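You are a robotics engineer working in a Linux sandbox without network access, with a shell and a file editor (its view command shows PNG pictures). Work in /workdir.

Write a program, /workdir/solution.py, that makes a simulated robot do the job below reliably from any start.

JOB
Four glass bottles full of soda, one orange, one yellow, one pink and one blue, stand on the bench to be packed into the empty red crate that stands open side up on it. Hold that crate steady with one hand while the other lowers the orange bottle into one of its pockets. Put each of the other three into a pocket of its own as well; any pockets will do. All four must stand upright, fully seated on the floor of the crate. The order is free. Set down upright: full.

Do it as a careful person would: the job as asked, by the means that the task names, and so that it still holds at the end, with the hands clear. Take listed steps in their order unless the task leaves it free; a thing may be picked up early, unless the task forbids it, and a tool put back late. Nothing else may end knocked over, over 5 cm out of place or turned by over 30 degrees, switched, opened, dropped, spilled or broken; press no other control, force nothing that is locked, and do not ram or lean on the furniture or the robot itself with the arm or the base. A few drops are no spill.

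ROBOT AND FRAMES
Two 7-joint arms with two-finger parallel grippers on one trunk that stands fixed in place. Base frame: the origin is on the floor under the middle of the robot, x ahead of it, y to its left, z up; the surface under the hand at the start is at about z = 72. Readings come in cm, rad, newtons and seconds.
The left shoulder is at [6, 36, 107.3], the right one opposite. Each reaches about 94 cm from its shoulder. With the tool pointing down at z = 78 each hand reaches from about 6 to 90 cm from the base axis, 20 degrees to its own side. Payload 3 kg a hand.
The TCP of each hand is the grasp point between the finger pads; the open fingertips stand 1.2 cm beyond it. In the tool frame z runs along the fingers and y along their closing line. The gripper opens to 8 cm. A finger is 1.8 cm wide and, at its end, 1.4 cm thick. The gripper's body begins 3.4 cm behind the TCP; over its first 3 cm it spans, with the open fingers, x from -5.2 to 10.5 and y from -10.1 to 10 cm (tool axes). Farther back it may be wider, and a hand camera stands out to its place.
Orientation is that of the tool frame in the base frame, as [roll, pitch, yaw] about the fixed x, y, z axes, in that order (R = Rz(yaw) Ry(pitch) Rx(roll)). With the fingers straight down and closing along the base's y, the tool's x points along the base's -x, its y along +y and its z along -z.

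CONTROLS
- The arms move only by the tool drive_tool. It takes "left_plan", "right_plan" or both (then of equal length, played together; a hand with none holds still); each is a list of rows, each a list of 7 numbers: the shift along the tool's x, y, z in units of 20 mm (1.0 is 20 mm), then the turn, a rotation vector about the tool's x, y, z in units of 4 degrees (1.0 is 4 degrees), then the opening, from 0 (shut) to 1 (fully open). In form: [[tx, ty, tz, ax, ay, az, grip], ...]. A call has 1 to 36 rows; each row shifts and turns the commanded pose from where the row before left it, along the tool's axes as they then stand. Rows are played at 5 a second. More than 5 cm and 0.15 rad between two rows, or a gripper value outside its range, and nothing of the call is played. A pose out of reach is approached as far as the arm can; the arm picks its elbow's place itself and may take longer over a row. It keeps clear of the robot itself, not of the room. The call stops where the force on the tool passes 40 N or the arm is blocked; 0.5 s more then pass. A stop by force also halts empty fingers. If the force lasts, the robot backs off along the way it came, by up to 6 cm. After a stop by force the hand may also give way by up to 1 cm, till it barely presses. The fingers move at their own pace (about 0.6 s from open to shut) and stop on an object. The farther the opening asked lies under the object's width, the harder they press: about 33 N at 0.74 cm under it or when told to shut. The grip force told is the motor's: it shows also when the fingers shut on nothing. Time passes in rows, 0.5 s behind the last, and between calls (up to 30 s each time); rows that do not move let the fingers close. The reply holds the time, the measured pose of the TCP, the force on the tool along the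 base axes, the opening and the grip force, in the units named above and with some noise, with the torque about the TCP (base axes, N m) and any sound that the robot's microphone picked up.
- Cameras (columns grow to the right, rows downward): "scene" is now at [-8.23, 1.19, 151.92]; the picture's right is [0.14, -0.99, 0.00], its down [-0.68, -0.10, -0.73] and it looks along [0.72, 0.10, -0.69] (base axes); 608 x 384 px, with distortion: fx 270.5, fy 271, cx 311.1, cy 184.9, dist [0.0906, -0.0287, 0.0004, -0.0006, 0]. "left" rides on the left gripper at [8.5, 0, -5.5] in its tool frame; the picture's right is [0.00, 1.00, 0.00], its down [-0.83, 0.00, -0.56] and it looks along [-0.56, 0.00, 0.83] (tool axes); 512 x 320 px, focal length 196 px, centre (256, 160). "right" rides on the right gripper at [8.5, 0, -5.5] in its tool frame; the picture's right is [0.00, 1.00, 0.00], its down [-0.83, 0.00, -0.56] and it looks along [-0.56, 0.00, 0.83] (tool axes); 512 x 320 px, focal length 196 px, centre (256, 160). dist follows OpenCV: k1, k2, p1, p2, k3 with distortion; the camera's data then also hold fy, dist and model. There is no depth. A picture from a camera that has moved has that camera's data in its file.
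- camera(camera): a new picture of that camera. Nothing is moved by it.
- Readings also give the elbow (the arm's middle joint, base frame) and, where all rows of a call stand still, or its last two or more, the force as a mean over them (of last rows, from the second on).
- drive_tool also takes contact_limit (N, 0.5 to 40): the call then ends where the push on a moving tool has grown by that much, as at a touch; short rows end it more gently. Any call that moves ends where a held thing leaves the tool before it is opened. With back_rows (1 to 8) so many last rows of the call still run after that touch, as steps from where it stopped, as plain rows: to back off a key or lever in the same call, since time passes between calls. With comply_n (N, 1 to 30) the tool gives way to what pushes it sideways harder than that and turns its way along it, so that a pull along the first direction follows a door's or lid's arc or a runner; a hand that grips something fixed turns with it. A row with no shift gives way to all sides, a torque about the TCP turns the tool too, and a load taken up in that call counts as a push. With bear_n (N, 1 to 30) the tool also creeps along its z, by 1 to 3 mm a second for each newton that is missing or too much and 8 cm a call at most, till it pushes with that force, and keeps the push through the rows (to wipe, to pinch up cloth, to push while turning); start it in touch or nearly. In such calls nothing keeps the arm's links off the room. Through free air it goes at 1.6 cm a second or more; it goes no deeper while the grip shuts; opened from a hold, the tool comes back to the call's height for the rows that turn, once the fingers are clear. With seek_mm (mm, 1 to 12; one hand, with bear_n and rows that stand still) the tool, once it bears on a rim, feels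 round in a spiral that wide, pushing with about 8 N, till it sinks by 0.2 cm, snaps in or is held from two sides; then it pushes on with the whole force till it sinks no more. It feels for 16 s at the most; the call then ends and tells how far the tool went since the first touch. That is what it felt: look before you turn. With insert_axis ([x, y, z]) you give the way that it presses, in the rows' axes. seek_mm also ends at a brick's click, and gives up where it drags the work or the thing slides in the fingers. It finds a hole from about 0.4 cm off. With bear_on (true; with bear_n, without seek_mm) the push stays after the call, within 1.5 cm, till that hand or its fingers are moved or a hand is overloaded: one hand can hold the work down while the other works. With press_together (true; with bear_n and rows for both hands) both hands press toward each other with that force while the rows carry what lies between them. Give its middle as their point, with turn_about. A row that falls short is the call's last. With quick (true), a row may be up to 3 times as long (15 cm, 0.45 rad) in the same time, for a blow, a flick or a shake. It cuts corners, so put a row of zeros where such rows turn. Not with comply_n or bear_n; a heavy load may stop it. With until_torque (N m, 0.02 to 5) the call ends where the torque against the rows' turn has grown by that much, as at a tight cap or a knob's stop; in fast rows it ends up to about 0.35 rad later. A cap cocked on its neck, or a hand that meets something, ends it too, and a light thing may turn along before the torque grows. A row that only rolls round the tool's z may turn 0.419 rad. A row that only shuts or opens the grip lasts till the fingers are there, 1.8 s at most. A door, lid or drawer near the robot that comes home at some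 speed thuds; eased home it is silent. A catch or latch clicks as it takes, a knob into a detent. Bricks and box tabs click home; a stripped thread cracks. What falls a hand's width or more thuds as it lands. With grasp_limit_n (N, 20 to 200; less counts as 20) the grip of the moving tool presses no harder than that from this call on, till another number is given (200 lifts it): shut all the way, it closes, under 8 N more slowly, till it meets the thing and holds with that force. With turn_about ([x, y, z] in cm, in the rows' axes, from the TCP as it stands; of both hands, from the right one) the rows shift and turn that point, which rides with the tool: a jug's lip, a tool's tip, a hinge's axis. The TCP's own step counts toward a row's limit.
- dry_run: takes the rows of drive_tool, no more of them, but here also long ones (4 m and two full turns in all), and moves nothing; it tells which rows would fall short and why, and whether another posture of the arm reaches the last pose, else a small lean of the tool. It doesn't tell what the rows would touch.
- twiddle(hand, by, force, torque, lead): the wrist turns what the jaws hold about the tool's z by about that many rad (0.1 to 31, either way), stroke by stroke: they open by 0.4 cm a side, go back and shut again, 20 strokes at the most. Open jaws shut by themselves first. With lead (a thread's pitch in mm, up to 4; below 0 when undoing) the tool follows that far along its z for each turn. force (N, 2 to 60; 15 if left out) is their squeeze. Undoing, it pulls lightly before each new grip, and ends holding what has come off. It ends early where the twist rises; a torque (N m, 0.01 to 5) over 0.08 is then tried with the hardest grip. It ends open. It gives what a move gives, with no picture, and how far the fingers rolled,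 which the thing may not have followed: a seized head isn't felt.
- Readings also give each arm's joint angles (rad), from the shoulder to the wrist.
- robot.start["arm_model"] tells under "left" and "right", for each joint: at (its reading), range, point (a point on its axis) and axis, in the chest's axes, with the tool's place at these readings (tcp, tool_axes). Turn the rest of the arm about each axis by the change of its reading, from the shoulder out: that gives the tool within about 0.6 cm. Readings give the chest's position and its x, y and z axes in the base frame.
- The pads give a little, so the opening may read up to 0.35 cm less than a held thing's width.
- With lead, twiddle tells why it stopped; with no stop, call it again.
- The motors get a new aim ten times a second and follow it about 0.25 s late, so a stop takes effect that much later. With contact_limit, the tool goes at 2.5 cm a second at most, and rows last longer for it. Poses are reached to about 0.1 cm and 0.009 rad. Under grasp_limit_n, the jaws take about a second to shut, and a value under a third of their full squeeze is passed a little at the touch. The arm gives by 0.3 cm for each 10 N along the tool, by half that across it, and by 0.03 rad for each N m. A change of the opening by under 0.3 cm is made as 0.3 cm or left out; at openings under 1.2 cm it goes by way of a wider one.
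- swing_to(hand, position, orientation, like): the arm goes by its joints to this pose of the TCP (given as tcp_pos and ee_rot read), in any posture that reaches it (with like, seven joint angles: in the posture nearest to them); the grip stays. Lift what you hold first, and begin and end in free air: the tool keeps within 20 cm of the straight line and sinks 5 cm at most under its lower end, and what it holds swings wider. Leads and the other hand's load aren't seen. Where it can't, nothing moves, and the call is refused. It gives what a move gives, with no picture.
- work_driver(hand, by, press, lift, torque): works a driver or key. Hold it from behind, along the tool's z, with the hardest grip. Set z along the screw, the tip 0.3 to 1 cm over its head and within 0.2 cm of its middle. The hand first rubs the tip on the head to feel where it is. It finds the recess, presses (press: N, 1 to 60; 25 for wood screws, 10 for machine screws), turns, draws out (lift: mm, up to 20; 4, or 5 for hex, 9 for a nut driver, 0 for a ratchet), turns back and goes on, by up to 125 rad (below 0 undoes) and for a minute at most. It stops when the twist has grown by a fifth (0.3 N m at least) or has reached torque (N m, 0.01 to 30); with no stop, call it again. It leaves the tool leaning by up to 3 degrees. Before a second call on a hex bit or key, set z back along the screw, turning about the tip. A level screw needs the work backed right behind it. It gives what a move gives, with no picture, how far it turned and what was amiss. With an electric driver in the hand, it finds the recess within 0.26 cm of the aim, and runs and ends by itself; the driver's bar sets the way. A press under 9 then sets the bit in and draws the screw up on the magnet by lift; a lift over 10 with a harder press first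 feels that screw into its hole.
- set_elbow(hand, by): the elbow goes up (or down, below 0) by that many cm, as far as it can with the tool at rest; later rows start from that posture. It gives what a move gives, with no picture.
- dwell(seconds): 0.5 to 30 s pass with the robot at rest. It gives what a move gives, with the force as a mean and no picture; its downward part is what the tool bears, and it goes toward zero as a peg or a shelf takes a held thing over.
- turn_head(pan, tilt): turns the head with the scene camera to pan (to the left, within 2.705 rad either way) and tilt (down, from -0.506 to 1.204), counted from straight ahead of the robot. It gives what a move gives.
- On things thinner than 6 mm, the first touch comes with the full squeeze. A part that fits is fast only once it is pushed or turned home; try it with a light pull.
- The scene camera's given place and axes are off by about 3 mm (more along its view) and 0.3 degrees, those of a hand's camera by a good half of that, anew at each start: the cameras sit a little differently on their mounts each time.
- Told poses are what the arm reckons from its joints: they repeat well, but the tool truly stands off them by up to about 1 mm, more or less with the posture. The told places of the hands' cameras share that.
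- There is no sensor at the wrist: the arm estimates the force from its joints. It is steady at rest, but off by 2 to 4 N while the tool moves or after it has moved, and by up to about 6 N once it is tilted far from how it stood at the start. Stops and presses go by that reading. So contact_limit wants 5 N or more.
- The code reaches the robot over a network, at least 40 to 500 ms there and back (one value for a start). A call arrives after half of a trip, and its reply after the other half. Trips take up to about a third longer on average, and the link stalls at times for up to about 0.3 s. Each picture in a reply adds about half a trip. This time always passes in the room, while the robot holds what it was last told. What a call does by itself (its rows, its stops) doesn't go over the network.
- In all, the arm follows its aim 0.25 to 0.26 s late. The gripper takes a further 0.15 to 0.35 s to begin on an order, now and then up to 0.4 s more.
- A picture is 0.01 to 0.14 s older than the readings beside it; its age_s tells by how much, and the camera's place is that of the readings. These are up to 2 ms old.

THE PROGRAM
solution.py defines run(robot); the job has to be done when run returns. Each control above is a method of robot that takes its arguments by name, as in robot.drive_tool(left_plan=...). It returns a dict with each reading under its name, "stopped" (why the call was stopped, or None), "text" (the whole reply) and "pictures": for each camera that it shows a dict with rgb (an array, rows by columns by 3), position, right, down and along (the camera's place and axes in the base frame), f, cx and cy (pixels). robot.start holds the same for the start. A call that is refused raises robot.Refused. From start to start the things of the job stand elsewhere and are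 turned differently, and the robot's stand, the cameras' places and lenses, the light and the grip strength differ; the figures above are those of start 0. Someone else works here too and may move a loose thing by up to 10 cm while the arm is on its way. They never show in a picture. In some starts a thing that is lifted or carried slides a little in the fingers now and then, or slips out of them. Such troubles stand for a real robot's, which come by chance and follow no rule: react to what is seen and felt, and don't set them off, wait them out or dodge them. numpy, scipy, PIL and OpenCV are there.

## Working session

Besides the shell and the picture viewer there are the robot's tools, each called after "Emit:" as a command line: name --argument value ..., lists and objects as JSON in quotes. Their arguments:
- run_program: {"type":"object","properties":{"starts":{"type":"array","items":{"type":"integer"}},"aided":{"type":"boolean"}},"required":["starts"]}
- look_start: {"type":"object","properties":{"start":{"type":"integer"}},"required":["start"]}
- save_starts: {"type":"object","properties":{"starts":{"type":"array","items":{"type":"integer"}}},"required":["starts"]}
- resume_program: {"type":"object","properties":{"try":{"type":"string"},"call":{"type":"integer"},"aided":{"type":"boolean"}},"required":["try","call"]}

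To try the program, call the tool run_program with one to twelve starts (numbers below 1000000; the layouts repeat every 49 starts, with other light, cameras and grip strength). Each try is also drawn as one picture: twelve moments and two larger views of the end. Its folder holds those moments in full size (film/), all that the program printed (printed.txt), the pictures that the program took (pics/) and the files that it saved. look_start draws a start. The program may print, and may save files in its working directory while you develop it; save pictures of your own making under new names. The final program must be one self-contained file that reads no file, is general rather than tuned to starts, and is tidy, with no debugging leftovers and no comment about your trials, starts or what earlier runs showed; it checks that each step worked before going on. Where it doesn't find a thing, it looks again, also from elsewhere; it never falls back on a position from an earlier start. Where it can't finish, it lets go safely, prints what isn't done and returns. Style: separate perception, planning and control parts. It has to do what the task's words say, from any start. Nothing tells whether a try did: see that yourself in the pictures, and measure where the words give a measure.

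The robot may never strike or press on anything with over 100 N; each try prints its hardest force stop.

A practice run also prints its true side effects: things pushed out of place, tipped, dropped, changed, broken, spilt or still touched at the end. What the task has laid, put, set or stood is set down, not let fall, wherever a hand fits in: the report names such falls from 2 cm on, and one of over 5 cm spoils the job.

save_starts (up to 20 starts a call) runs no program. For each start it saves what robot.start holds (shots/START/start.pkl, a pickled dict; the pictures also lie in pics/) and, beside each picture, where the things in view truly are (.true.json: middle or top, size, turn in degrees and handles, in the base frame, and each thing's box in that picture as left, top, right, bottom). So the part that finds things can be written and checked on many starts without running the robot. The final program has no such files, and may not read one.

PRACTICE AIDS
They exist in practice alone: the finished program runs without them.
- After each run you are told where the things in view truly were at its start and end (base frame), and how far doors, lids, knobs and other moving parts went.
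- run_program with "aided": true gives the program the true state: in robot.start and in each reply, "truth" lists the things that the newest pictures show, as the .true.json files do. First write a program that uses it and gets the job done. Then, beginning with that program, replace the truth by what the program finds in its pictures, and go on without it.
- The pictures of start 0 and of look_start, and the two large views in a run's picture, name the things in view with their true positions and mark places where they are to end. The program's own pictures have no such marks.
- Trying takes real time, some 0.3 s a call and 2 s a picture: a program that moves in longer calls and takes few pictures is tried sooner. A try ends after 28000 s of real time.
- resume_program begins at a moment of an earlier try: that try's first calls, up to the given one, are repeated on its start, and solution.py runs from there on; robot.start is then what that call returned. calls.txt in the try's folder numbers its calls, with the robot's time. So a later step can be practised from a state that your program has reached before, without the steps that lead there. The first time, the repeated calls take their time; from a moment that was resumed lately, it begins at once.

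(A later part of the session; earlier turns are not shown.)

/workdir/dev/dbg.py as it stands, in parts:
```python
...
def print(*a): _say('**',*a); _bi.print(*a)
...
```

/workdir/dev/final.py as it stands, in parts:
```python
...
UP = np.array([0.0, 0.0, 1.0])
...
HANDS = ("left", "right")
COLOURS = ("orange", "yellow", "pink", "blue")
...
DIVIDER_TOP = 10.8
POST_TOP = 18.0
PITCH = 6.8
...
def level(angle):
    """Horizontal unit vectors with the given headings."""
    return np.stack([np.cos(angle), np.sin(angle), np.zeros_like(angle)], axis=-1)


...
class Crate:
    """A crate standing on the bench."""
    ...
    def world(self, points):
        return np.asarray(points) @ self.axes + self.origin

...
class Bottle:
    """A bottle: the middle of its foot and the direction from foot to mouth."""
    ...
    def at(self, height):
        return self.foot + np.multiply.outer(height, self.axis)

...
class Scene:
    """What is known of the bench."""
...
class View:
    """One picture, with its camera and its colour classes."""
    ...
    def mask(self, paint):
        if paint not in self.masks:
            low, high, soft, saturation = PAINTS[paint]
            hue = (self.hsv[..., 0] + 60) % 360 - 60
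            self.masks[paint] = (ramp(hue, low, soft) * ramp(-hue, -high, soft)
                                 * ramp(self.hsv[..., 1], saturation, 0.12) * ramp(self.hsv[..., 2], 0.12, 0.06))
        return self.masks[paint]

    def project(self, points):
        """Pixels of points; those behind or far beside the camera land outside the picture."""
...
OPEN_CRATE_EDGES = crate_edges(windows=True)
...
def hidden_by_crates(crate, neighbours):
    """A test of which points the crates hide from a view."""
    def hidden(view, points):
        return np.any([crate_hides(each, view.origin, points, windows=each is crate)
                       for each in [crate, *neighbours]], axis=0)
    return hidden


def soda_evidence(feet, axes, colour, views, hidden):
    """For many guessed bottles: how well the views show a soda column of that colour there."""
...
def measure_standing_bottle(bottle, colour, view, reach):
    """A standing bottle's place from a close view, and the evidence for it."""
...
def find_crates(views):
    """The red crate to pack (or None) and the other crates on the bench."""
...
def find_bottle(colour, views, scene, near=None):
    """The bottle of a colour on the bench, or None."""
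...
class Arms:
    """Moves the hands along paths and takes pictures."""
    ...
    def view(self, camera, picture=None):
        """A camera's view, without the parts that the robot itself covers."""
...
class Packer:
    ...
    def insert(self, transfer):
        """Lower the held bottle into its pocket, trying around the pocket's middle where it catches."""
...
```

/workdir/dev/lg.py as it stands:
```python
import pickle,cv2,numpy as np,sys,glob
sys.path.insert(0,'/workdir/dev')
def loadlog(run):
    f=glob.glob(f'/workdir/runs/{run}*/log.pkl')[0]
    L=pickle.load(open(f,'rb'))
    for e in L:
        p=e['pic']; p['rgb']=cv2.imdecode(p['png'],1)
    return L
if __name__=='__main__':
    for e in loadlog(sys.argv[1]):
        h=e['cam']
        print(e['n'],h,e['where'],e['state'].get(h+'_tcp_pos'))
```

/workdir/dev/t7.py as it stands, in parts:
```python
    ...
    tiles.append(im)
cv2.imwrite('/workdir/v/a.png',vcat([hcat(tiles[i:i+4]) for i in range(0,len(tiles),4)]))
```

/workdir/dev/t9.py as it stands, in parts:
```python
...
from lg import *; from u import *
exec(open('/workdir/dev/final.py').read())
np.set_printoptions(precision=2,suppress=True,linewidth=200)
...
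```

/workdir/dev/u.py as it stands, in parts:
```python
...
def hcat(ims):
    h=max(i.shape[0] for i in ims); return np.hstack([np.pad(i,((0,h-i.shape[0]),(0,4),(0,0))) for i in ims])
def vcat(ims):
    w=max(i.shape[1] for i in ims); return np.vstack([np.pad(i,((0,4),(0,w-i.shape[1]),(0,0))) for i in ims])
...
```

```bash
cd /workdir && cat > dev/catch.py <<'EOF'
import re,sys,glob,numpy as np
np.set_printoptions(precision=2,suppress=True)
for d in sorted(glob.glob(f'/workdir/runs/{sys.argv[1]}*'),key=lambda s:int(s.split('start')[-1])):
    L=open(d+'/dbg.txt').read().split('\n')
    for i,l in enumerate(L):
        if 'stopped' in l and 'lower_onto' in l and float(re.search(r', ([\d.]+)\] F',l)[1])>96:
            print(d.split('/')[-1],i,re.sub(r'\s+',' ',l)[:95])
EOF
python3 dev/catch.py 008; grep -n "" runs/008_start8/dbg.txt | sed -n 44,92p | sed 's/pack\///; s/  */ /g; s/stopped in.*/STOP/' | cut -c1-140
```

```text
008_start1 123  #98 t207.6 pack/insert/lower_onto/feel r n35 [72.55, -5.57, 102.93] F[1.5, 0.3, -2.7] w3.54 q7
008_start1 129  #102 t213.0 pack/insert/lower_onto/feel r n19 [72.55, -5.49, 102.94] F[0.1, 0.1, -3.1] w3.54 q
008_start1 136  #106 t218.3 pack/insert/lower_onto/feel r n19 [72.6, -6.07, 103.07] F[0.0, 0.5, -3.3] w3.54 q7
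008_start1 143  #110 t224.5 pack/insert/lower_onto/feel r n20 [72.59, -4.9, 102.91] F[1.5, 0.9, -4.5] w3.54 q7
008_start7 126  #100 t230.1 pack/insert/lower_onto/feel l n35 [62.47, -7.24, 103.48] F[-0.7, -0.8, -4.5] w3.44
008_start7 133  #104 t236.0 pack/insert/lower_onto/feel l n20 [62.14, -7.48, 103.47] F[1.0, -0.8, -4.3] w3.44 
008_start7 140  #108 t241.9 pack/insert/lower_onto/feel l n20 [62.38, -7.8, 103.45] F[-1.1, 0.2, -5.1] w3.44 q
008_start7 147  #112 t248.9 pack/insert/lower_onto/feel l n20 [62.4, -6.56, 103.57] F[-1.0, -0.3, -5.0] w3.44 
008_start8 103  #82 t187.0 pack/insert/lower_onto/feel l n35 [71.45, -1.36, 102.91] F[0.1, 0.7, -5.1] w3.67 q7
008_start8 109  #86 t192.7 pack/insert/lower_onto/feel l n20 [71.47, -1.35, 102.93] F[1.6, 0.0, -4.5] w3.67 q7
008_start8 116  #90 t198.8 pack/insert/lower_onto/feel l n20 [71.64, -1.77, 102.9] F[-0.3, 0.6, -5.9] w3.67 q7
008_start8 123  #94 t205.4 pack/insert/lower_onto/feel l n20 [71.55, -0.82, 102.9] F[0.2, -0.6, -5.3] w3.67 q7
008_start12 199  #159 t306.0 pack/insert/lower_onto/feel r n35 [60.18, 0.85, 103.13] F[0.8, 2.2, -4.7] w3.6 q7 
44: >41 find_bottle yellow [76.28 31.86 72. ] [0. 0. 1.] err [0.28 0.16 0. ] ttilt 0 [0.1s]
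45: >41 find_bottle pink [ 48.46 -53.29 72. ] [0. 0. 1.] err [ 0.36 -0.09 0. ] ttilt 0 [0.1s]
46: >41 find_bottle blue [ 63.83 -52.32 72. ] [0. 0. 1.] err [-0.57 0.68 0. ] ttilt 0 [0.1s]
47: #42 t86.2 carry/follow l n13 [60.91, 8.47, 130.52] F[-0.8, 1.9, -6.7] w3.59 q7 -0.349 
48: T orange [61.1, 8.4, 121.3] tilt 1 yaw -85.0 in left [-1.14 0.05 9.15]
49: >43 measure_held_bottle orange d [ 0.08 0.13 -0.07] tilt 1.2 ev 2.04 err [0.05 0.16 0.06] ttilt 1 [0.7s]
50: >43 fit_crate 68.22 -4.16 -89.9 sup 0.63 sp [0.08 0.06] err [-0.08 0.44] 0.1 [0.0s]
51: #44 t91.1 carry/follow l n14 [64.65, 5.82, 112.03] F[-0.7, 0.7, -6.5] w3.55 q7 -0.342 
52: T orange [64.8, 5.9, 102.8] tilt 1 yaw -84.0 in left [-1.17 0.16 9.16]
53: >45 measure_held_bottle orange d [ 0.02 0.12 -0.11] tilt 1.3 ev 1.87 err [-0.24 0.24 0.03] ttilt 1 [0.7s]
54: >45 fit_crate 68.23 -4.25 -89.9 sup 0.65 sp [0.04 0.04] err [-0.07 0.35] 0.1 [0.0s]
55: #46 t93.4 carry/follow l n1 [64.82, 5.8, 112.08] F[-0.5, -0.2, -7.6] w3.55 q7 -0.347 
56: T orange [65.0, 5.7, 102.9] tilt 1 yaw -84.0 in left [-1.16 0.07 9.11]
57: #47 t101.2 insert/lower_onto/feel l n35 [64.83, 5.72, 94.81] F[-0.4, 0.6, -5.4] w3.54 q7 -0.34 
58: T orange [65.0, 5.7, 85.6] tilt 1 yaw -83.0 in left [-1.03 0.09 9.15]
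59: #48 t104.3 insert/lower_onto/feel l n15 [64.77, 5.81, 93.45] F[-0.3, 0.8, -5.6] w3.54 q7 -0.342 STOP
60: T orange [64.9, 5.8, 84.2] tilt 1 yaw -83.0 in left [-1.01 0.07 9.2 ]
61: >49 measure_held_bottle orange d [ 0.04 0.14 -0.04] tilt 0.5 ev 1.79 err [-0.07 0.25 0.12] ttilt 1 [0.7s]
62: #50 t107.0 let_go/set_gap l n1 [64.79, 5.81, 93.47] F[0.0, 0.7, -1.5] w5.24 q7 -0.342 
63: T orange [65.0, 6.0, 84.2] tilt 0 yaw -83.0 MOVED from [64.9, 5.8, 84.2]
64: #51 t110.6 let_go/rise/follow l n14 [64.79, 5.91, 116.03] F[-0.1, 0.9, -1.8] w5.24 q7 -0.337 
65: >52 measure_standing_bottle orange [64.8 5.75 72.8 ] ev 1.12 err [-0.2 -0.15 0. ] ttilt 0 [0.0s]
66: #53 t115.8 go_to_lookout/follow l n19 [41.93, 45.97, 133.97] F[0.9, 0.6, -1.9] w5.24 q7 -0.079 
67: #54 t118.0 let_go/set_gap r n1 [76.12, -25.74, 106.07] F[-1.8, -0.1, -0.6] w5.19 q7 0.14 
68: #55 t120.5 let_go/rise/follow r n8 [76.08, -25.78, 115.93] F[-1.4, -0.8, -0.7] w5.19 q7 0.14 
69:** The orange bottle stands in pocket (1, 1).
70: >55 plan_packing |yellow left c2.4 (2, 2) h174>173 l6 |pink right c2.4 (3, 1) h226>225 l-6 |blue right c1.7 (3, 2) h180>180 l0 [11.6s]
71: #56 t136.3 go_to_lookout/follow r n17 [42.0, -45.96, 134.07] F[-0.3, 0.0, -1.3] w5.19 q7 -0.188 
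72: #57 t137.6 set_gap l n1 [42.02, 45.96, 133.92] F[0.3, 0.1, -0.4] w6.44 q7 -0.08 
73: #58 t141.7 travel/follow l n16 [76.07, 31.69, 115.92] F[-0.7, 1.1, -1.3] w6.44 q7 -0.117 
74: #59 t142.7 travel/follow l n1 [76.17, 31.8, 116.0] F[0.8, -0.3, -1.9] w6.44 q7 -0.115 
75: >62 fit_crate 68.36 -4.51 -89.7 sup 0.70 sp [0.08 0.07] err [0.06 0.09] 0.3 [0.1s]
76: >62 find_bottle yellow [75.21 31.71 72. ] [0. 0. 1.] err [-0.79 0.01 0. ] ttilt 0 (stale) [0.1s]
77: >62 find_bottle pink [ 48.75 -53.51 72. ] [0. 0. 1.] err [ 0.65 -0.31 0. ] ttilt 0 (stale) [0.1s]
78: >62 find_bottle blue [ 65.49 -53.26 72. ] [0. 0. 1.] err [ 1.09 -0.26 0. ] ttilt 0 (stale) [0.1s]
79: >63 measure_standing_bottle yellow [75.73 31.81 72. ] ev 1.50 err [-0.27 0.11 0. ] ttilt 0 (stale) [0.1s]
80: #64 t146.2 grasp/follow l n1 [75.77, 31.85, 115.95] F[1.2, 1.2, -1.5] w6.44 q7 -0.119 
81: #65 t154.2 grasp/feel l n18 [75.57, 31.95, 98.07] F[0.0, 0.7, -0.4] w6.44 q7 -0.164 
82: >66 measure_standing_bottle yellow [75.85 31.81 72. ] ev 1.88 err [-0.15 0.11 0. ] ttilt 0 (stale) [0.1s]
83: #67 t156.0 grasp/follow l n1 [75.87, 31.77, 97.94] F[-0.1, 0.6, -0.6] w6.44 q7 -0.154 
84: #68 t159.0 grasp/feel l n11 [75.9, 31.72, 92.57] F[0.6, 0.9, -0.1] w6.44 q7 -0.182 
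85: >69 measure_standing_bottle yellow [75.95 31.84 72. ] ev 1.48 err [-0.05 0.14 0. ] ttilt 0 (stale) [0.0s]
86: #70 t160.6 grasp/follow l n1 [75.93, 31.82, 92.48] F[0.1, 0.3, -0.8] w6.44 q7 -0.183 
87: #71 t162.8 grasp/set_gap l n1 [75.94, 31.86, 92.52] F[0.2, -0.9, -1.4] w3.67 q7 -0.185 
88: #72 t167.6 carry/rise/follow l n20 [73.16, 32.07, 130.53] F[0.0, 1.2, -8.8] w3.67 q7 -0.106 
89: T yellow [73.3, 32.0, 121.4] tilt 1 yaw -67.0 in left [ 0.79 -0.04 9.1 ]
90: >73 measure_held_bottle yellow d [ 0.08 0.09 -0.04] tilt 1.5 ev 2.12 err [ 0.19 0.22 -0.02] ttilt 1 [0.7s]
91: >76 fit_crate 68.21 -4.23 -90.4 sup 0.66 sp [0.05 0.07] err [-0.09 0.37] -0.4 [0.1s]
92: >76 find_bottle pink [ 48.74 -53.47 72. ] [0. 0. 1.] err [ 0.64 -0.27 0. ] ttilt 0 [0.1s]
```

```bash
cd /workdir && f(){ grep -n "" runs/008_start$1/dbg.txt | sed -n $2p | sed 's/pack\///; s/  */ /g; s/stopped in.*/STOP/; s/\[[0-9.]*s\]//; s/q7.*[0-9]//' | grep -v "insert/follow" | cut -c1-120; }; f 8 96,108; f 8 131,140; echo; f 7 119,130;  f 7 155,163; echo; f 1 116,127; f 1 151,158
```

```text
96: >78 measure_held_bottle yellow d [-0.16 0.18 0.07] tilt 1.3 ev 2.14 err [-0.15 0.11 0.13] ttilt 1 
97: >78 fit_crate 68.18 -4.26 -90.0 sup 0.70 sp [0.05 0.07] err [-0.12 0.34] 0.0 
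98: #79 t179.7 carry/follow l n15 [71.84, -0.85, 112.02] F[-1.2, 0.6, -6.8] w3.67  
99: T yellow [71.8, -0.9, 102.9] tilt 1 yaw -70.0 in left [ 0.8 -0.07 9.09]
100: >80 measure_held_bottle yellow d [0.02 0.15 0. ] tilt 1.2 ev 1.97 err [0.18 0.35 0. ] ttilt 1 
101: >80 fit_crate 68.17 -4.27 -90.0 sup 0.71 sp [0.03 0.04] err [-0.13 0.33] 0.0 
102: #81 t181.9 carry/follow l n1 [71.54, -1.28, 111.94] F[0.2, 1.1, -6.8] w3.67  
103: T yellow [71.4, -1.3, 102.8] tilt 1 yaw -70.0 in left [ 0.8 -0.07 9.11]
104: #82 t187.0 insert/lower_onto/feel l n35 [71.45, -1.36, 102.91] F[0.1, 0.7, -5.1] w3.67  STOP
105: T yellow [71.3, -1.4, 93.8] tilt 1 yaw -70.0 in left [0.81 0.01 9.08]
106: >83 measure_held_bottle yellow d [0.02 0.12 0. ] tilt 0.6 ev 1.95 err [ 0.25 0.23 -0.01] ttilt 1 
108: T yellow [71.3, -1.4, 95.3] tilt 1 yaw -70.0 in left [ 0.81 -0.08 9.07]
131: #98 t214.2 insert/lower_onto/feel l n20 [72.12, -1.22, 94.76] F[0.0, -0.2, -6.1] w3.6  
132: T yellow [71.9, -1.2, 85.5] tilt 2 yaw -73.0 in left [ 0.67 -0.04 9.24]
133: #99 t217.0 insert/lower_onto/feel l n15 [72.16, -1.26, 93.54] F[-0.9, -0.3, -4.1] w3.6  STOP
134: T yellow [71.9, -1.3, 84.3] tilt 2 yaw -73.0 in left [ 0.7 -0.04 9.22]
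135: >100 measure_held_bottle yellow d [-0.13 0.12 -0.04] tilt 1.8 ev 1.62 err [-0.12 0.28 0.09] ttilt 2 
136: #101 t219.4 let_go/set_gap l n1 [72.07, -1.28, 93.59] F[0.6, 0.6, -0.8] w5.2  
137: T yellow [71.5, -1.4, 84.2] tilt 0 yaw -73.0 MOVED from [71.9, -1.3, 84.3]
138: #102 t223.1 let_go/rise/follow l n14 [70.77, -0.42, 115.99] F[0.0, 0.0, -1.1] w5.2  
139: >103 measure_standing_bottle yellow [71.27 -1.02 72.8 ] ev 1.32 err [-0.23 0.38 0. ] ttilt 0 
140:** The yellow bottle stands in pocket (2, 2).

119: >95 fit_crate 58.86 2.86 -90.1 sup 0.92 sp [0.05 0.06] err [-0.14 -0.04] -0.1 
120: #96 t221.7 carry/follow l n14 [62.28, -7.35, 112.41] F[-1.1, 0.2, -6.3] w3.44  
121: T yellow [62.0, -7.1, 102.8] tilt 3 yaw -45.0 in left [ 1.58 -0.09 9.49]
122: >97 measure_held_bottle yellow d [ 0.04 -0.01 -0.56] tilt 1.7 ev 2.10 err [ 0.14 -0.07 -0.09] ttilt 3 
123: >97 fit_crate 58.91 2.92 -90.0 sup 0.88 sp [0.03 0.03] err [-0.09 0.02] -0.0 
124: #98 t223.8 carry/follow l n1 [62.3, -7.16, 112.56] F[-1.0, -0.7, -6.2] w3.44  
125: T yellow [62.1, -7.1, 102.9] tilt 2 yaw -45.0 in left [ 1.67 -0.08 9.52]
127: #100 t230.1 insert/lower_onto/feel l n35 [62.47, -7.24, 103.48] F[-0.7, -0.8, -4.5] w3.44  STOP
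128: T yellow [62.1, -7.1, 93.8] tilt 3 yaw -45.0 in left [ 1.85 -0.13 9.51]
129: >101 measure_held_bottle yellow d [ 0.03 0.08 -0.49] tilt 1.6 ev 1.86 err [0.27 0.14 0.06] ttilt 3 
155: #116 t257.9 insert/lower_onto/feel l n20 [62.71, -7.4, 95.32] F[0.8, 0.0, -6.4] w3.44  
156: T yellow [62.5, -7.4, 85.6] tilt 3 yaw -45.0 in left [ 2.55 -0.18 9.38]
157: #117 t260.8 insert/lower_onto/feel l n15 [62.69, -7.44, 94.03] F[-0.4, 0.2, -4.5] w3.4  STOP
158: T yellow [62.4, -7.5, 84.3] tilt 3 yaw -45.0 in left [ 2.59 -0.21 9.38]
159: >118 measure_held_bottle yellow d [ 0.06 0.01 -0.52] tilt 1.0 ev 1.31 err [0.25 0.17 0.07] ttilt 3 
160: #119 t263.5 let_go/set_gap l n1 [62.71, -7.46, 94.06] F[-0.7, 0.0, 0.2] w5.22  
161: T yellow [62.1, -7.1, 84.2] tilt 0 yaw -45.0 MOVED from [62.4, -7.5, 84.3]
162: #120 t267.0 let_go/rise/follow l n13 [62.71, -7.45, 115.96] F[-1.0, -1.3, 0.3] w5.22  
163: >121 measure_standing_bottle yellow [62.08 -6.8 72.8 ] ev 1.01 err [-0.12 0.3 0. ] ttilt 0 

116: >94 measure_held_bottle pink d [ 0.05 -0.12 -0.19] tilt 1.3 ev 1.79 err [ 0.32 -0.12 -0.15] ttilt 3 
117: >94 fit_crate 69.23 -2.39 -90.0 sup 0.91 sp [0.06 0.06] err [ 0.23 -0.39] -0.0 
118: #95 t200.9 carry/follow r n14 [72.55, -5.48, 112.08] F[1.5, -0.9, -5.9] w3.51  
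119: T pink [72.1, -5.7, 102.9] tilt 3 yaw 109.0 in right [1.61 0.13 9.05]
120: >96 measure_held_bottle pink d [ 0.06 -0.27 -0.22] tilt 1.0 ev 2.01 err [ 0.36 -0.2 -0.12] ttilt 3 
121: >96 fit_crate 69.22 -2.38 -90.1 sup 0.82 sp [0.04 0.04] err [ 0.22 -0.38] -0.1 
122: #97 t202.6 carry/follow r n1 [72.58, -5.46, 112.28] F[0.8, -0.7, -6.3] w3.51  
123: T pink [72.2, -5.6, 103.1] tilt 2 yaw 109.0 in right [1.65 0.07 9.04]
124: #98 t207.6 insert/lower_onto/feel r n35 [72.55, -5.57, 102.93] F[1.5, 0.3, -2.7] w3.54  STOP
125: T pink [72.2, -5.7, 93.8] tilt 2 yaw 109.0 in right [1.67 0.1 8.98]
126: >99 measure_held_bottle pink d [ 0.08 -0.22 -0.19] tilt 0.4 ev 1.92 err [ 0.36 -0.18 -0.14] ttilt 2 
151: #114 t233.2 insert/lower_onto/feel r n19 [73.13, -5.74, 95.03] F[-1.8, -0.5, -4.8] w3.54  
152: T pink [72.9, -5.8, 85.8] tilt 2 yaw 109.0 in right [1.77 0.11 9.06]
153: #115 t236.2 insert/lower_onto/feel r n16 [73.17, -5.71, 93.46] F[-0.7, 1.5, -4.1] w3.54  STOP
154: T pink [72.9, -5.8, 84.3] tilt 2 yaw 109.0 in right [1.82 0.11 8.98]
155: >116 measure_held_bottle pink d [ 0.05 -0.06 -0.26] tilt 0.4 ev 1.32 err [ 0.22 -0.01 -0.19] ttilt 2 
156: #117 t238.3 let_go/set_gap r n1 [73.19, -5.71, 93.48] F[0.3, 0.9, 0.3] w5.22  
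157: T pink [72.4, -5.7, 84.2] tilt 1 yaw 110.0 MOVED from [72.9, -5.8, 84.3]
158: #118 t241.8 let_go/rise/follow r n14 [73.07, -5.78, 115.93] F[-1.2, 1.3, -1.1] w5.22  
```

```bash
cd /workdir && cat > dev/t11.py <<'EOF'
import sys; sys.path.insert(0,'/workdir/dev')
from lg import *; from u import *
exec(open('/workdir/dev/final.py').read())
tiles=[]
for a in sys.argv[1:]:
    run,n=a.split(':')[:2]
    e={e['n']:e for e in loadlog(run+'/')}[int(n)] if False else {e['n']:e for e in loadlog(run)}[int(n)]
    v=View(e['pic']); t=e['truth']['crate']
    c=Crate(*t['centre'][:2],np.radians(t['yaw']))
    S=1.5; im=cv2.resize(e['pic']['rgb'][:,:,::-1].copy(),None,fx=S,fy=S,interpolation=cv2.INTER_CUBIC)
    pts=c.world(OPEN_CRATE_EDGES[0])
    posts=c.world([[(i-2)*PITCH,(j-1)*PITCH,z] for i in range(5) for j in range(3) for z in (POST_TOP,DIVIDER_TOP)])
    for P,col in ((pts,(0,255,0)),(posts,(255,255,0))):
        for q in v.project(P):
            if np.abs(q).max()<2000: cv2.circle(im,tuple(np.round((q+.5)*S-.5).astype(int)),1,col,-1)
    cv2.putText(im,a,(4,14),0,0.5,(255,255,255),1)
    tiles.append(im)
cv2.imwrite('/workdir/v/a.png',vcat([hcat(tiles[i:i+2]) for i in range(0,len(tiles),2)]))
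EOF
sed -i "s#runs/{run}\*/log.pkl')\[0\]#runs/{run}/log.pkl' if 'start' in run else f'/workdir/runs/{run}*/log.pkl')[0]#" dev/lg.py; python3 dev/t11.py 008_start8:78 008_start8:80 008_start7:96 008_start7:98
```

```text
Traceback (most recent call last):
  File "/workdir/dev/t11.py", line 7, in <module>
    e={e['n']:e for e in loadlog(run+'/')}[int(n)] if False else {e['n']:e for e in loadlog(run)}[int(n)]
                                                                 ~~~~~~~~~~~~~~~~~~~~~~~~~~~~~~~~^^^^^^^^
KeyError: 96
```

View /workdir/v/a.png

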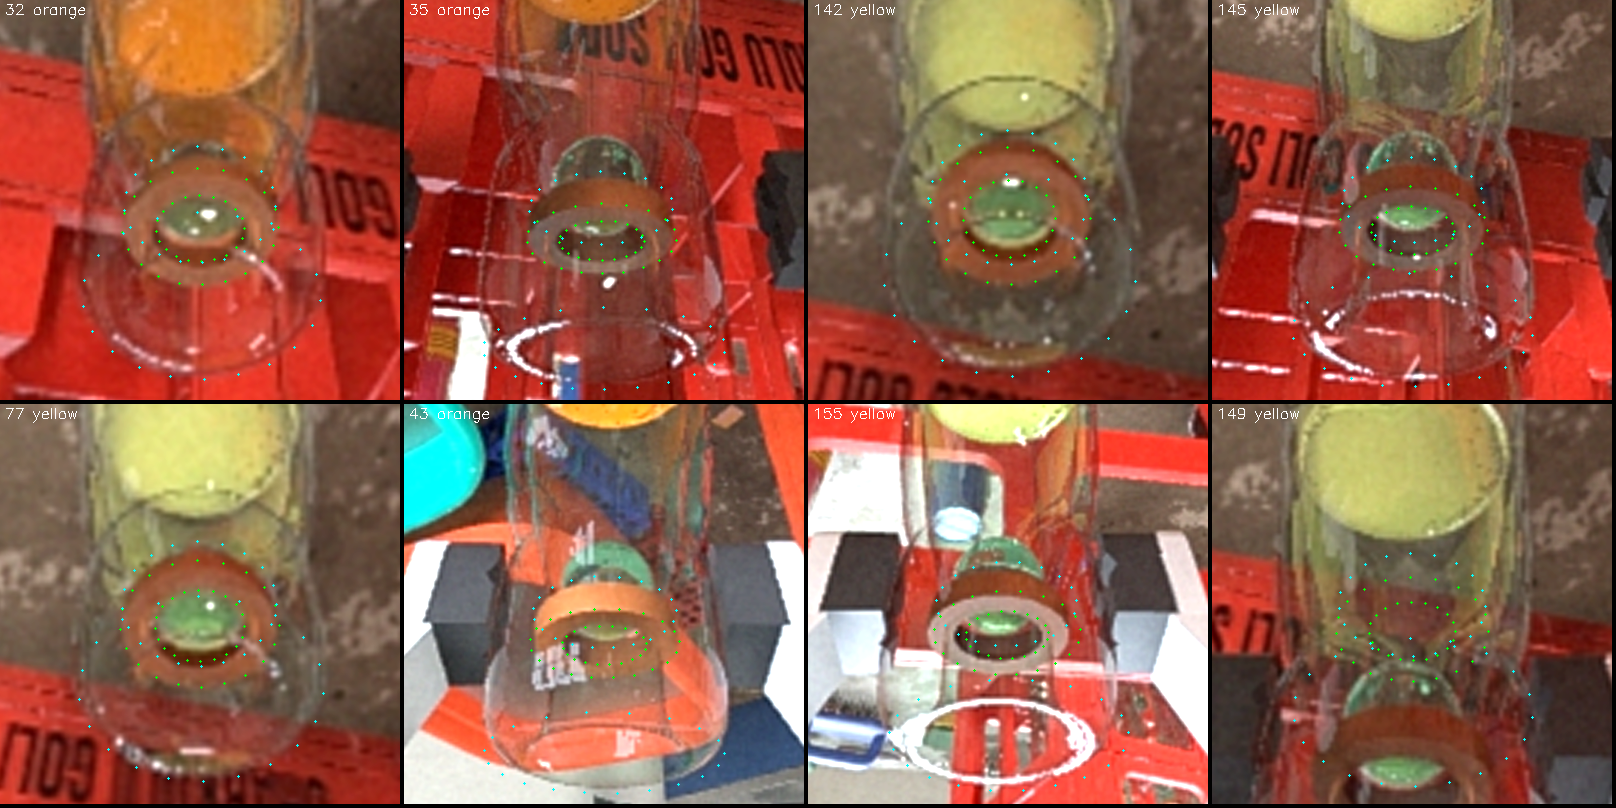

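```bash
cd /workdir && cat >> dev/lg.py <<'EOF'
EOF
cat > dev/t12.py <<'EOF'
import sys,types; sys.path.insert(0,'/workdir/dev')
from lg import *; from u import *
exec(open('/workdir/dev/final.py').read())
np.set_printoptions(precision=2,suppress=True,linewidth=200)
def mkview(e):
    return Arms(types.SimpleNamespace(start=e['state'])).view(e['cam'],e['pic'])
rng=np.random.default_rng(0); R=[]
for d in sorted(glob.glob('/workdir/runs/008_*')):
    L=loadlog(d.split('/')[-1])
    sv=[mkview(e) for e in L[:9]]; crate,nb=find_crates(sv)
    for i,e in enumerate(L):
        if e['cam']=='scene' and 'notice_moves' in e['where']:
            views=[mkview(x) for x in L[i:i+3]]; T=L[i+2]['truth']
            sc=Scene(crate,nb); hid=hidden_by_crates(crate,nb)
            for c in COLOURS:
                if c not in T or abs(T[c]['centre'][2]-83.4)>0.1: continue
                tb=Bottle(np.array(T[c]['centre'])-11.4*UP)
                if any(np.linalg.norm(np.array(e['state'][h+'_tcp_pos'])[:2]-tb.foot[:2])<5 and e['state'][h+'_grip_width']<4.4 for h in HANDS): continue
                near=min(np.linalg.norm(np.array(e['state'][h+'_tcp_pos'])[:2]-tb.foot[:2]) for h in HANDS)
                f=find_bottle(c,views,sc,near=tb)
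                def ev(p): return soda_evidence(p[None],UP[None],c,views,hid)[0]
                olds=[ev(tb.foot+r*level(rng.uniform(0,7))) for r in (2,3,5,8)]
                R.append([near,np.linalg.norm(f.foot-tb.foot) if f else -1,ev(tb.foot+rng.normal(0,.25,3)*[1,1,0]),ev(f.foot) if f else 0,*olds])
                if f and R[-1][1]>1.2: print(d[-12:],e['n'],c,np.array(R[-1]))
R=np.array(R); ok=R[:,1]>=0
print(len(R),'not found',(~ok).sum(),'of which under hand',((~ok)&(R[:,0]<3)).sum())
print('true/found ratio pct',np.percentile(R[ok,2]/R[ok,3],[0,1,5,50]))
for k,r in enumerate((2,3,5,8)): print(r,np.percentile(R[ok,4+k]/R[ok,3],[5,50,75,90,100]))
EOF
export OMP_NUM_THREADS=1 OPENBLAS_NUM_THREADS=1; python3 dev/t12.py
```

```text
168 not found 21 of which under hand 4
true/found ratio pct [0.7  0.77 0.83 1.  ]
2 [0.36 0.65 0.75 0.85 1.02]
3 [-0.14  0.25  0.5   0.65  0.99]
5 [-0.45 -0.11  0.12  0.3   0.7 ]
8 [-0.18 -0.    0.01  0.14  0.28]
```

```bash
cd /workdir && sed -n 1,20p runs/008_start1/dbg.txt | cut -c1-150; python3 dev/lg.py 008_start1 | head -14; ls runs/008_start1/pics | head -5; ls runs | tail -3
```

```text
  #1 t3.2 survey/go_to_lookout/follow l n12 [41.99, 46.02, 134.02] F[0.3, -1.9, -0.9] w8.01 q7 -0.157  
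  #2 t6.1 survey/go_to_lookout/follow r n11 [41.95, -45.97, 133.92] F[1.0, -1.9, 0.2] w8.01 q7 -0.182  
  #6 t10.1 survey/go_to_lookout/follow l n11 [56.06, 28.03, 127.97] F[-0.9, 2.3, -0.1] w8.01 q7 0.161  
  #7 t13.0 survey/go_to_lookout/follow r n11 [56.05, -28.03, 127.99] F[2.3, -1.1, 1.7] w8.01 q7 0.152  
   >10 find_crates [(69.1, -2.1, -90.2), (98.4, -64.7, -16.3), (76.0, 69.9, 72.8)] [1.8s]
   >10 find_bottle orange [55.94 24.27 72.  ] [0. 0. 1.] err [ 0.14 -0.13  0.  ] ttilt 0 [0.4s]
   >10 find_bottle yellow [62.28 40.5  72.  ] [0. 0. 1.] err [-0.02 -0.2   0.  ] ttilt 0 [0.4s]
   >10 find_bottle pink [ 53.81 -30.72  72.  ] [0. 0. 1.] err [ 0.11 -0.22  0.  ] ttilt 0 [0.1s]
   >10 find_bottle blue [ 86.1  -32.56  72.  ] [0. 0. 1.] err [ 0.1  -0.46  0.  ] ttilt 0 [0.3s]
   >10 plan_packing |orange left c13.3 (2, 1) h88>52 l18 |yellow left c2.5 (2, 2) h220>217 l6 |pink right c2.7 (3, 2) h220>217 l6 |blue right c6.0 (3,
  #11 t29.5 pack/go_to_lookout/follow r n11 [41.89, -45.96, 133.88] F[-1.0, -1.6, 1.9] w8.01 q7 -0.178  
  #12 t30.8 pack/set_gap l n1 [56.05, 28.07, 127.97] F[0.0, 1.6, -1.1] w6.39 q7 0.161  
  #13 t35.1 pack/travel/follow l n18 [55.93, 24.18, 116.02] F[-1.4, 1.6, 1.8] w6.39 q7 -1.552  
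  #14 t36.0 pack/travel/follow l n1 [55.94, 24.33, 116.03] F[-1.9, 0.5, 0.8] w6.39 q7 -1.555  
   >17 fit_crate 69.10 -2.08 -90.0 sup 0.68 sp [0.06 0.05] err [ 0.1  -0.08] 0.0 [0.1s]
   >17 find_bottle orange [55.91 24.21 72.  ] [0. 0. 1.] err [ 0.11 -0.19  0.  ] ttilt 0 [0.1s]
   >17 find_bottle yellow [59.2  38.43 72.  ] [0. 0. 1.] err [-3.1  -2.27  0.  ] ttilt 0 [0.1s]
   >17 find_bottle pink [ 53.78 -30.74  72.  ] [0. 0. 1.] err [ 0.08 -0.24  0.  ] ttilt 0 [0.1s]
   >17 find_bottle blue [ 86.05 -32.49  72.  ] [0. 0. 1.] err [ 0.05 -0.39  0.  ] ttilt 0 [0.1s]
** Setback: the yellow bottle isn't where it was.
0 scene  None
0 right  [43.03, -22.49, 139.88]
0 left  [43.68, 21.1, 135.78]
3 scene survey/look_around None
4 left survey/look_around [42.0, 45.98, 134.01]
5 right survey/look_around [41.95, -45.97, 133.92]
8 scene survey/look_around None
9 left survey/look_around [56.04, 28.08, 127.98]
10 right survey/look_around [56.05, -28.03, 127.99]
15 scene pack/check_unmoved/notice_moves/look_around None
16 left pack/check_unmoved/notice_moves/look_around [55.94, 24.33, 116.03]
17 right pack/check_unmoved/notice_moves/look_around [41.97, -45.93, 133.87]
20 scene survey/look_around None
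21 left survey/look_around [42.08, 45.96, 134.0]
000_left.json
000_left.png
000_right.json
000_right.png
000_scene.json
008_start7
008_start8
008_start9
```

```bash
cd /workdir && cat > dev/t13.py <<'EOF'
import sys,types; sys.path.insert(0,'/workdir/dev')
from lg import *; from u import *
exec(open('/workdir/dev/final.py').read())
tiles=[]
for a in sys.argv[1:]:
    run,n,c=a.split(':')
    e={e['n']:e for e in loadlog(run)}[int(n)]
    v=Arms(types.SimpleNamespace(start=e['state'])).view(e['cam'],e['pic'])
    im=e['pic']['rgb'][:,:,::-1].copy(); m=v.mask(c)
    m=cv2.merge([(m*255).astype(np.uint8),(m*255).astype(np.uint8),((1-v.usable)*120+m*135).astype(np.uint8)])
    if c in e['truth']:
        q=v.project(np.array(e['truth'][c]['centre'])); cv2.circle(m,tuple(q.astype(int)),3,(0,255,0),1)
    cv2.putText(im,a,(4,14),0,0.5,(255,255,255),1)
    tiles.append(hcat([im,m]))
cv2.imwrite('/workdir/v/a.png',vcat(tiles))
EOF
python3 dev/t13.py 008_start1:15:yellow 008_start1:16:yellow 008_start12:38:yellow 008_start12:39:yellow
```

```text
(no output)
```

View /workdir/v/a.png

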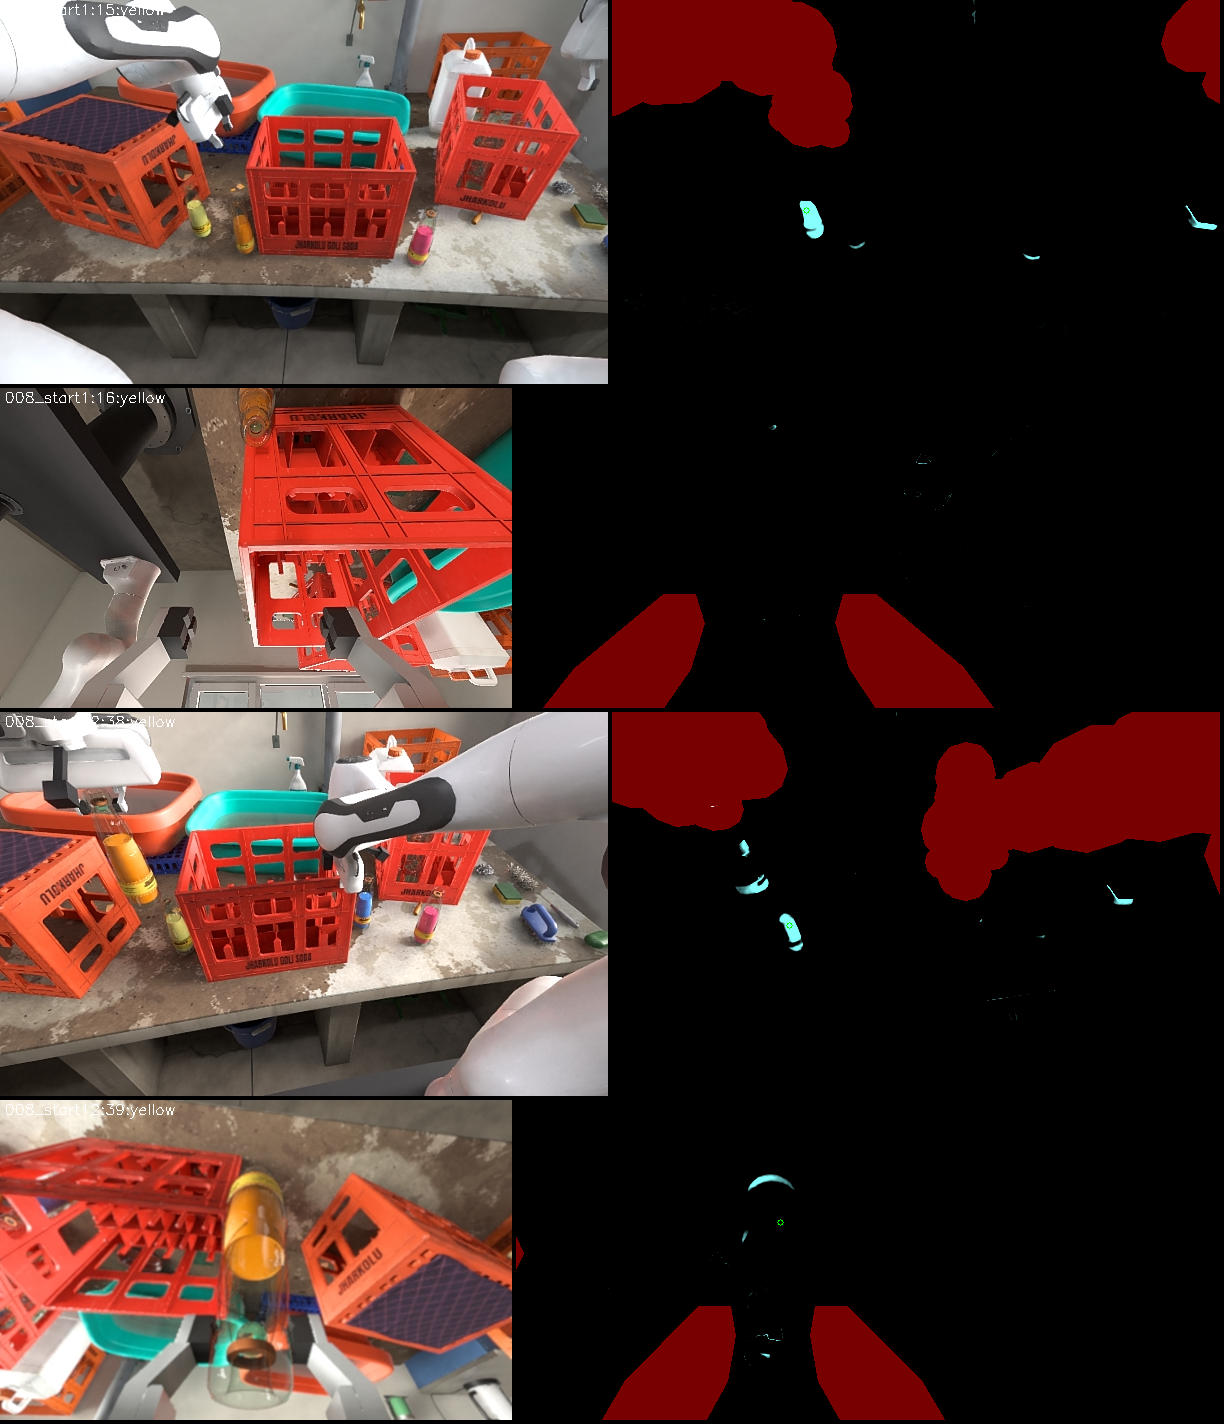

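```bash
cd /workdir && cat > dev/t14.py <<'EOF'
import sys,time; sys.path.insert(0,'/workdir/dev')
from lg import *; from u import *
exec(open('/workdir/dev/final.py').read())
np.set_printoptions(precision=2,suppress=True,linewidth=200)
R={}; N={}
rng=np.random.default_rng(0)
for d in sorted(glob.glob('/workdir/runs/00[8]_*')):
  for e in loadlog(d.split('/')[-1]):
    h=e['cam']; st=e['state']
    if h=='scene' or 'measure_bottle' not in e['where']: continue
    pos=np.array(st[h+'_tcp_pos']); x,y,z=Rm(st[h+'_ee_rot']).T; hd=np.arctan2(y[0],-y[1]); F=np.array([level(hd),level(hd+np.pi/2),UP])
    cs=[c for c in COLOURS if c in e['truth']]
    c=min(cs,key=lambda c:np.linalg.norm((pos-9.4*UP-e['truth'][c]['centre'])*[1,1,.1])); t=e['truth'][c]
    if np.linalg.norm((pos-t['centre'])[:2])>6: continue
    k='incrate' if 'grasp' not in e['where'] else 'free' if pos[2]>110 else 'high' if pos[2]>95 else 'low'
    v=View(e['pic']); foot=np.array(t['centre'])-11.4*UP; reach={'incrate':.6,'low':1.}.get(k,2.)
    b,ev=measure_standing_bottle(Bottle(foot),c,v,reach)
    R.setdefault(k,[]).append([*(F@(b.at(11.4)-t['centre']))[:2],ev])
    for r in (3.5,5,8):
        N.setdefault((k,r),[]).append(measure_standing_bottle(Bottle(foot+r*level(rng.uniform(0,7))),c,v,reach)[1])
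for k,a in R.items():
    a=np.array(a); print(k,len(a),'mean',a.mean(0),'sd',a.std(0),'maxabs',np.abs(a).max(0),'low ev',np.sort(a[:,2])[:4])
    for r in (3.5,5,8): print('   neg',r,np.sort(N[k,r])[-4:])
a,b=np.array(R['high']),np.array(R['low'])
if len(a)==len(b): print('avg',((a+b)/2).std(0),np.abs((a+b)/2).max(0))
EOF
export OMP_NUM_THREADS=1 OPENBLAS_NUM_THREADS=1; python3 dev/t14.py
```

```text
free 31 mean [0.13 0.02 1.3 ] sd [0.15 0.15 0.19] maxabs [0.44 0.31 1.81] low ev [0.98 1.02 1.02 1.06]
   neg 3.5 [1.05 1.16 1.26 1.46]
   neg 5 [0.81 0.81 0.89 1.09]
   neg 8 [0.6  0.7  0.75 0.79]
high 32 mean [ 0.08 -0.01  1.81] sd [0.13 0.17 0.21] maxabs [0.39 0.33 2.16] low ev [1.34 1.36 1.49 1.54]
   neg 3.5 [0.97 1.1  1.13 1.3 ]
   neg 5 [0.63 0.67 0.77 0.8 ]
   neg 8 [0.53 0.55 0.55 0.59]
low 32 mean [ 0.08 -0.01  1.64] sd [0.17 0.17 0.18] maxabs [0.55 0.4  2.01] low ev [1.32 1.32 1.34 1.35]
   neg 3.5 [0.59 0.69 0.71 0.79]
   neg 5 [0.36 0.4  0.44 0.55]
   neg 8 [0.41 0.55 0.59 0.61]
incrate 32 mean [ 0.   -0.01  1.22] sd [0.23 0.25 0.16] maxabs [0.55 0.61 1.56] low ev [0.7  1.01 1.01 1.08]
   neg 3.5 [0.98 1.   1.1  1.16]
   neg 5 [0.51 0.64 0.65 0.66]
   neg 8 [0.88 0.91 0.94 1.1 ]
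avg [0.15 0.17 0.18] [0.44 0.35 2.03]
```

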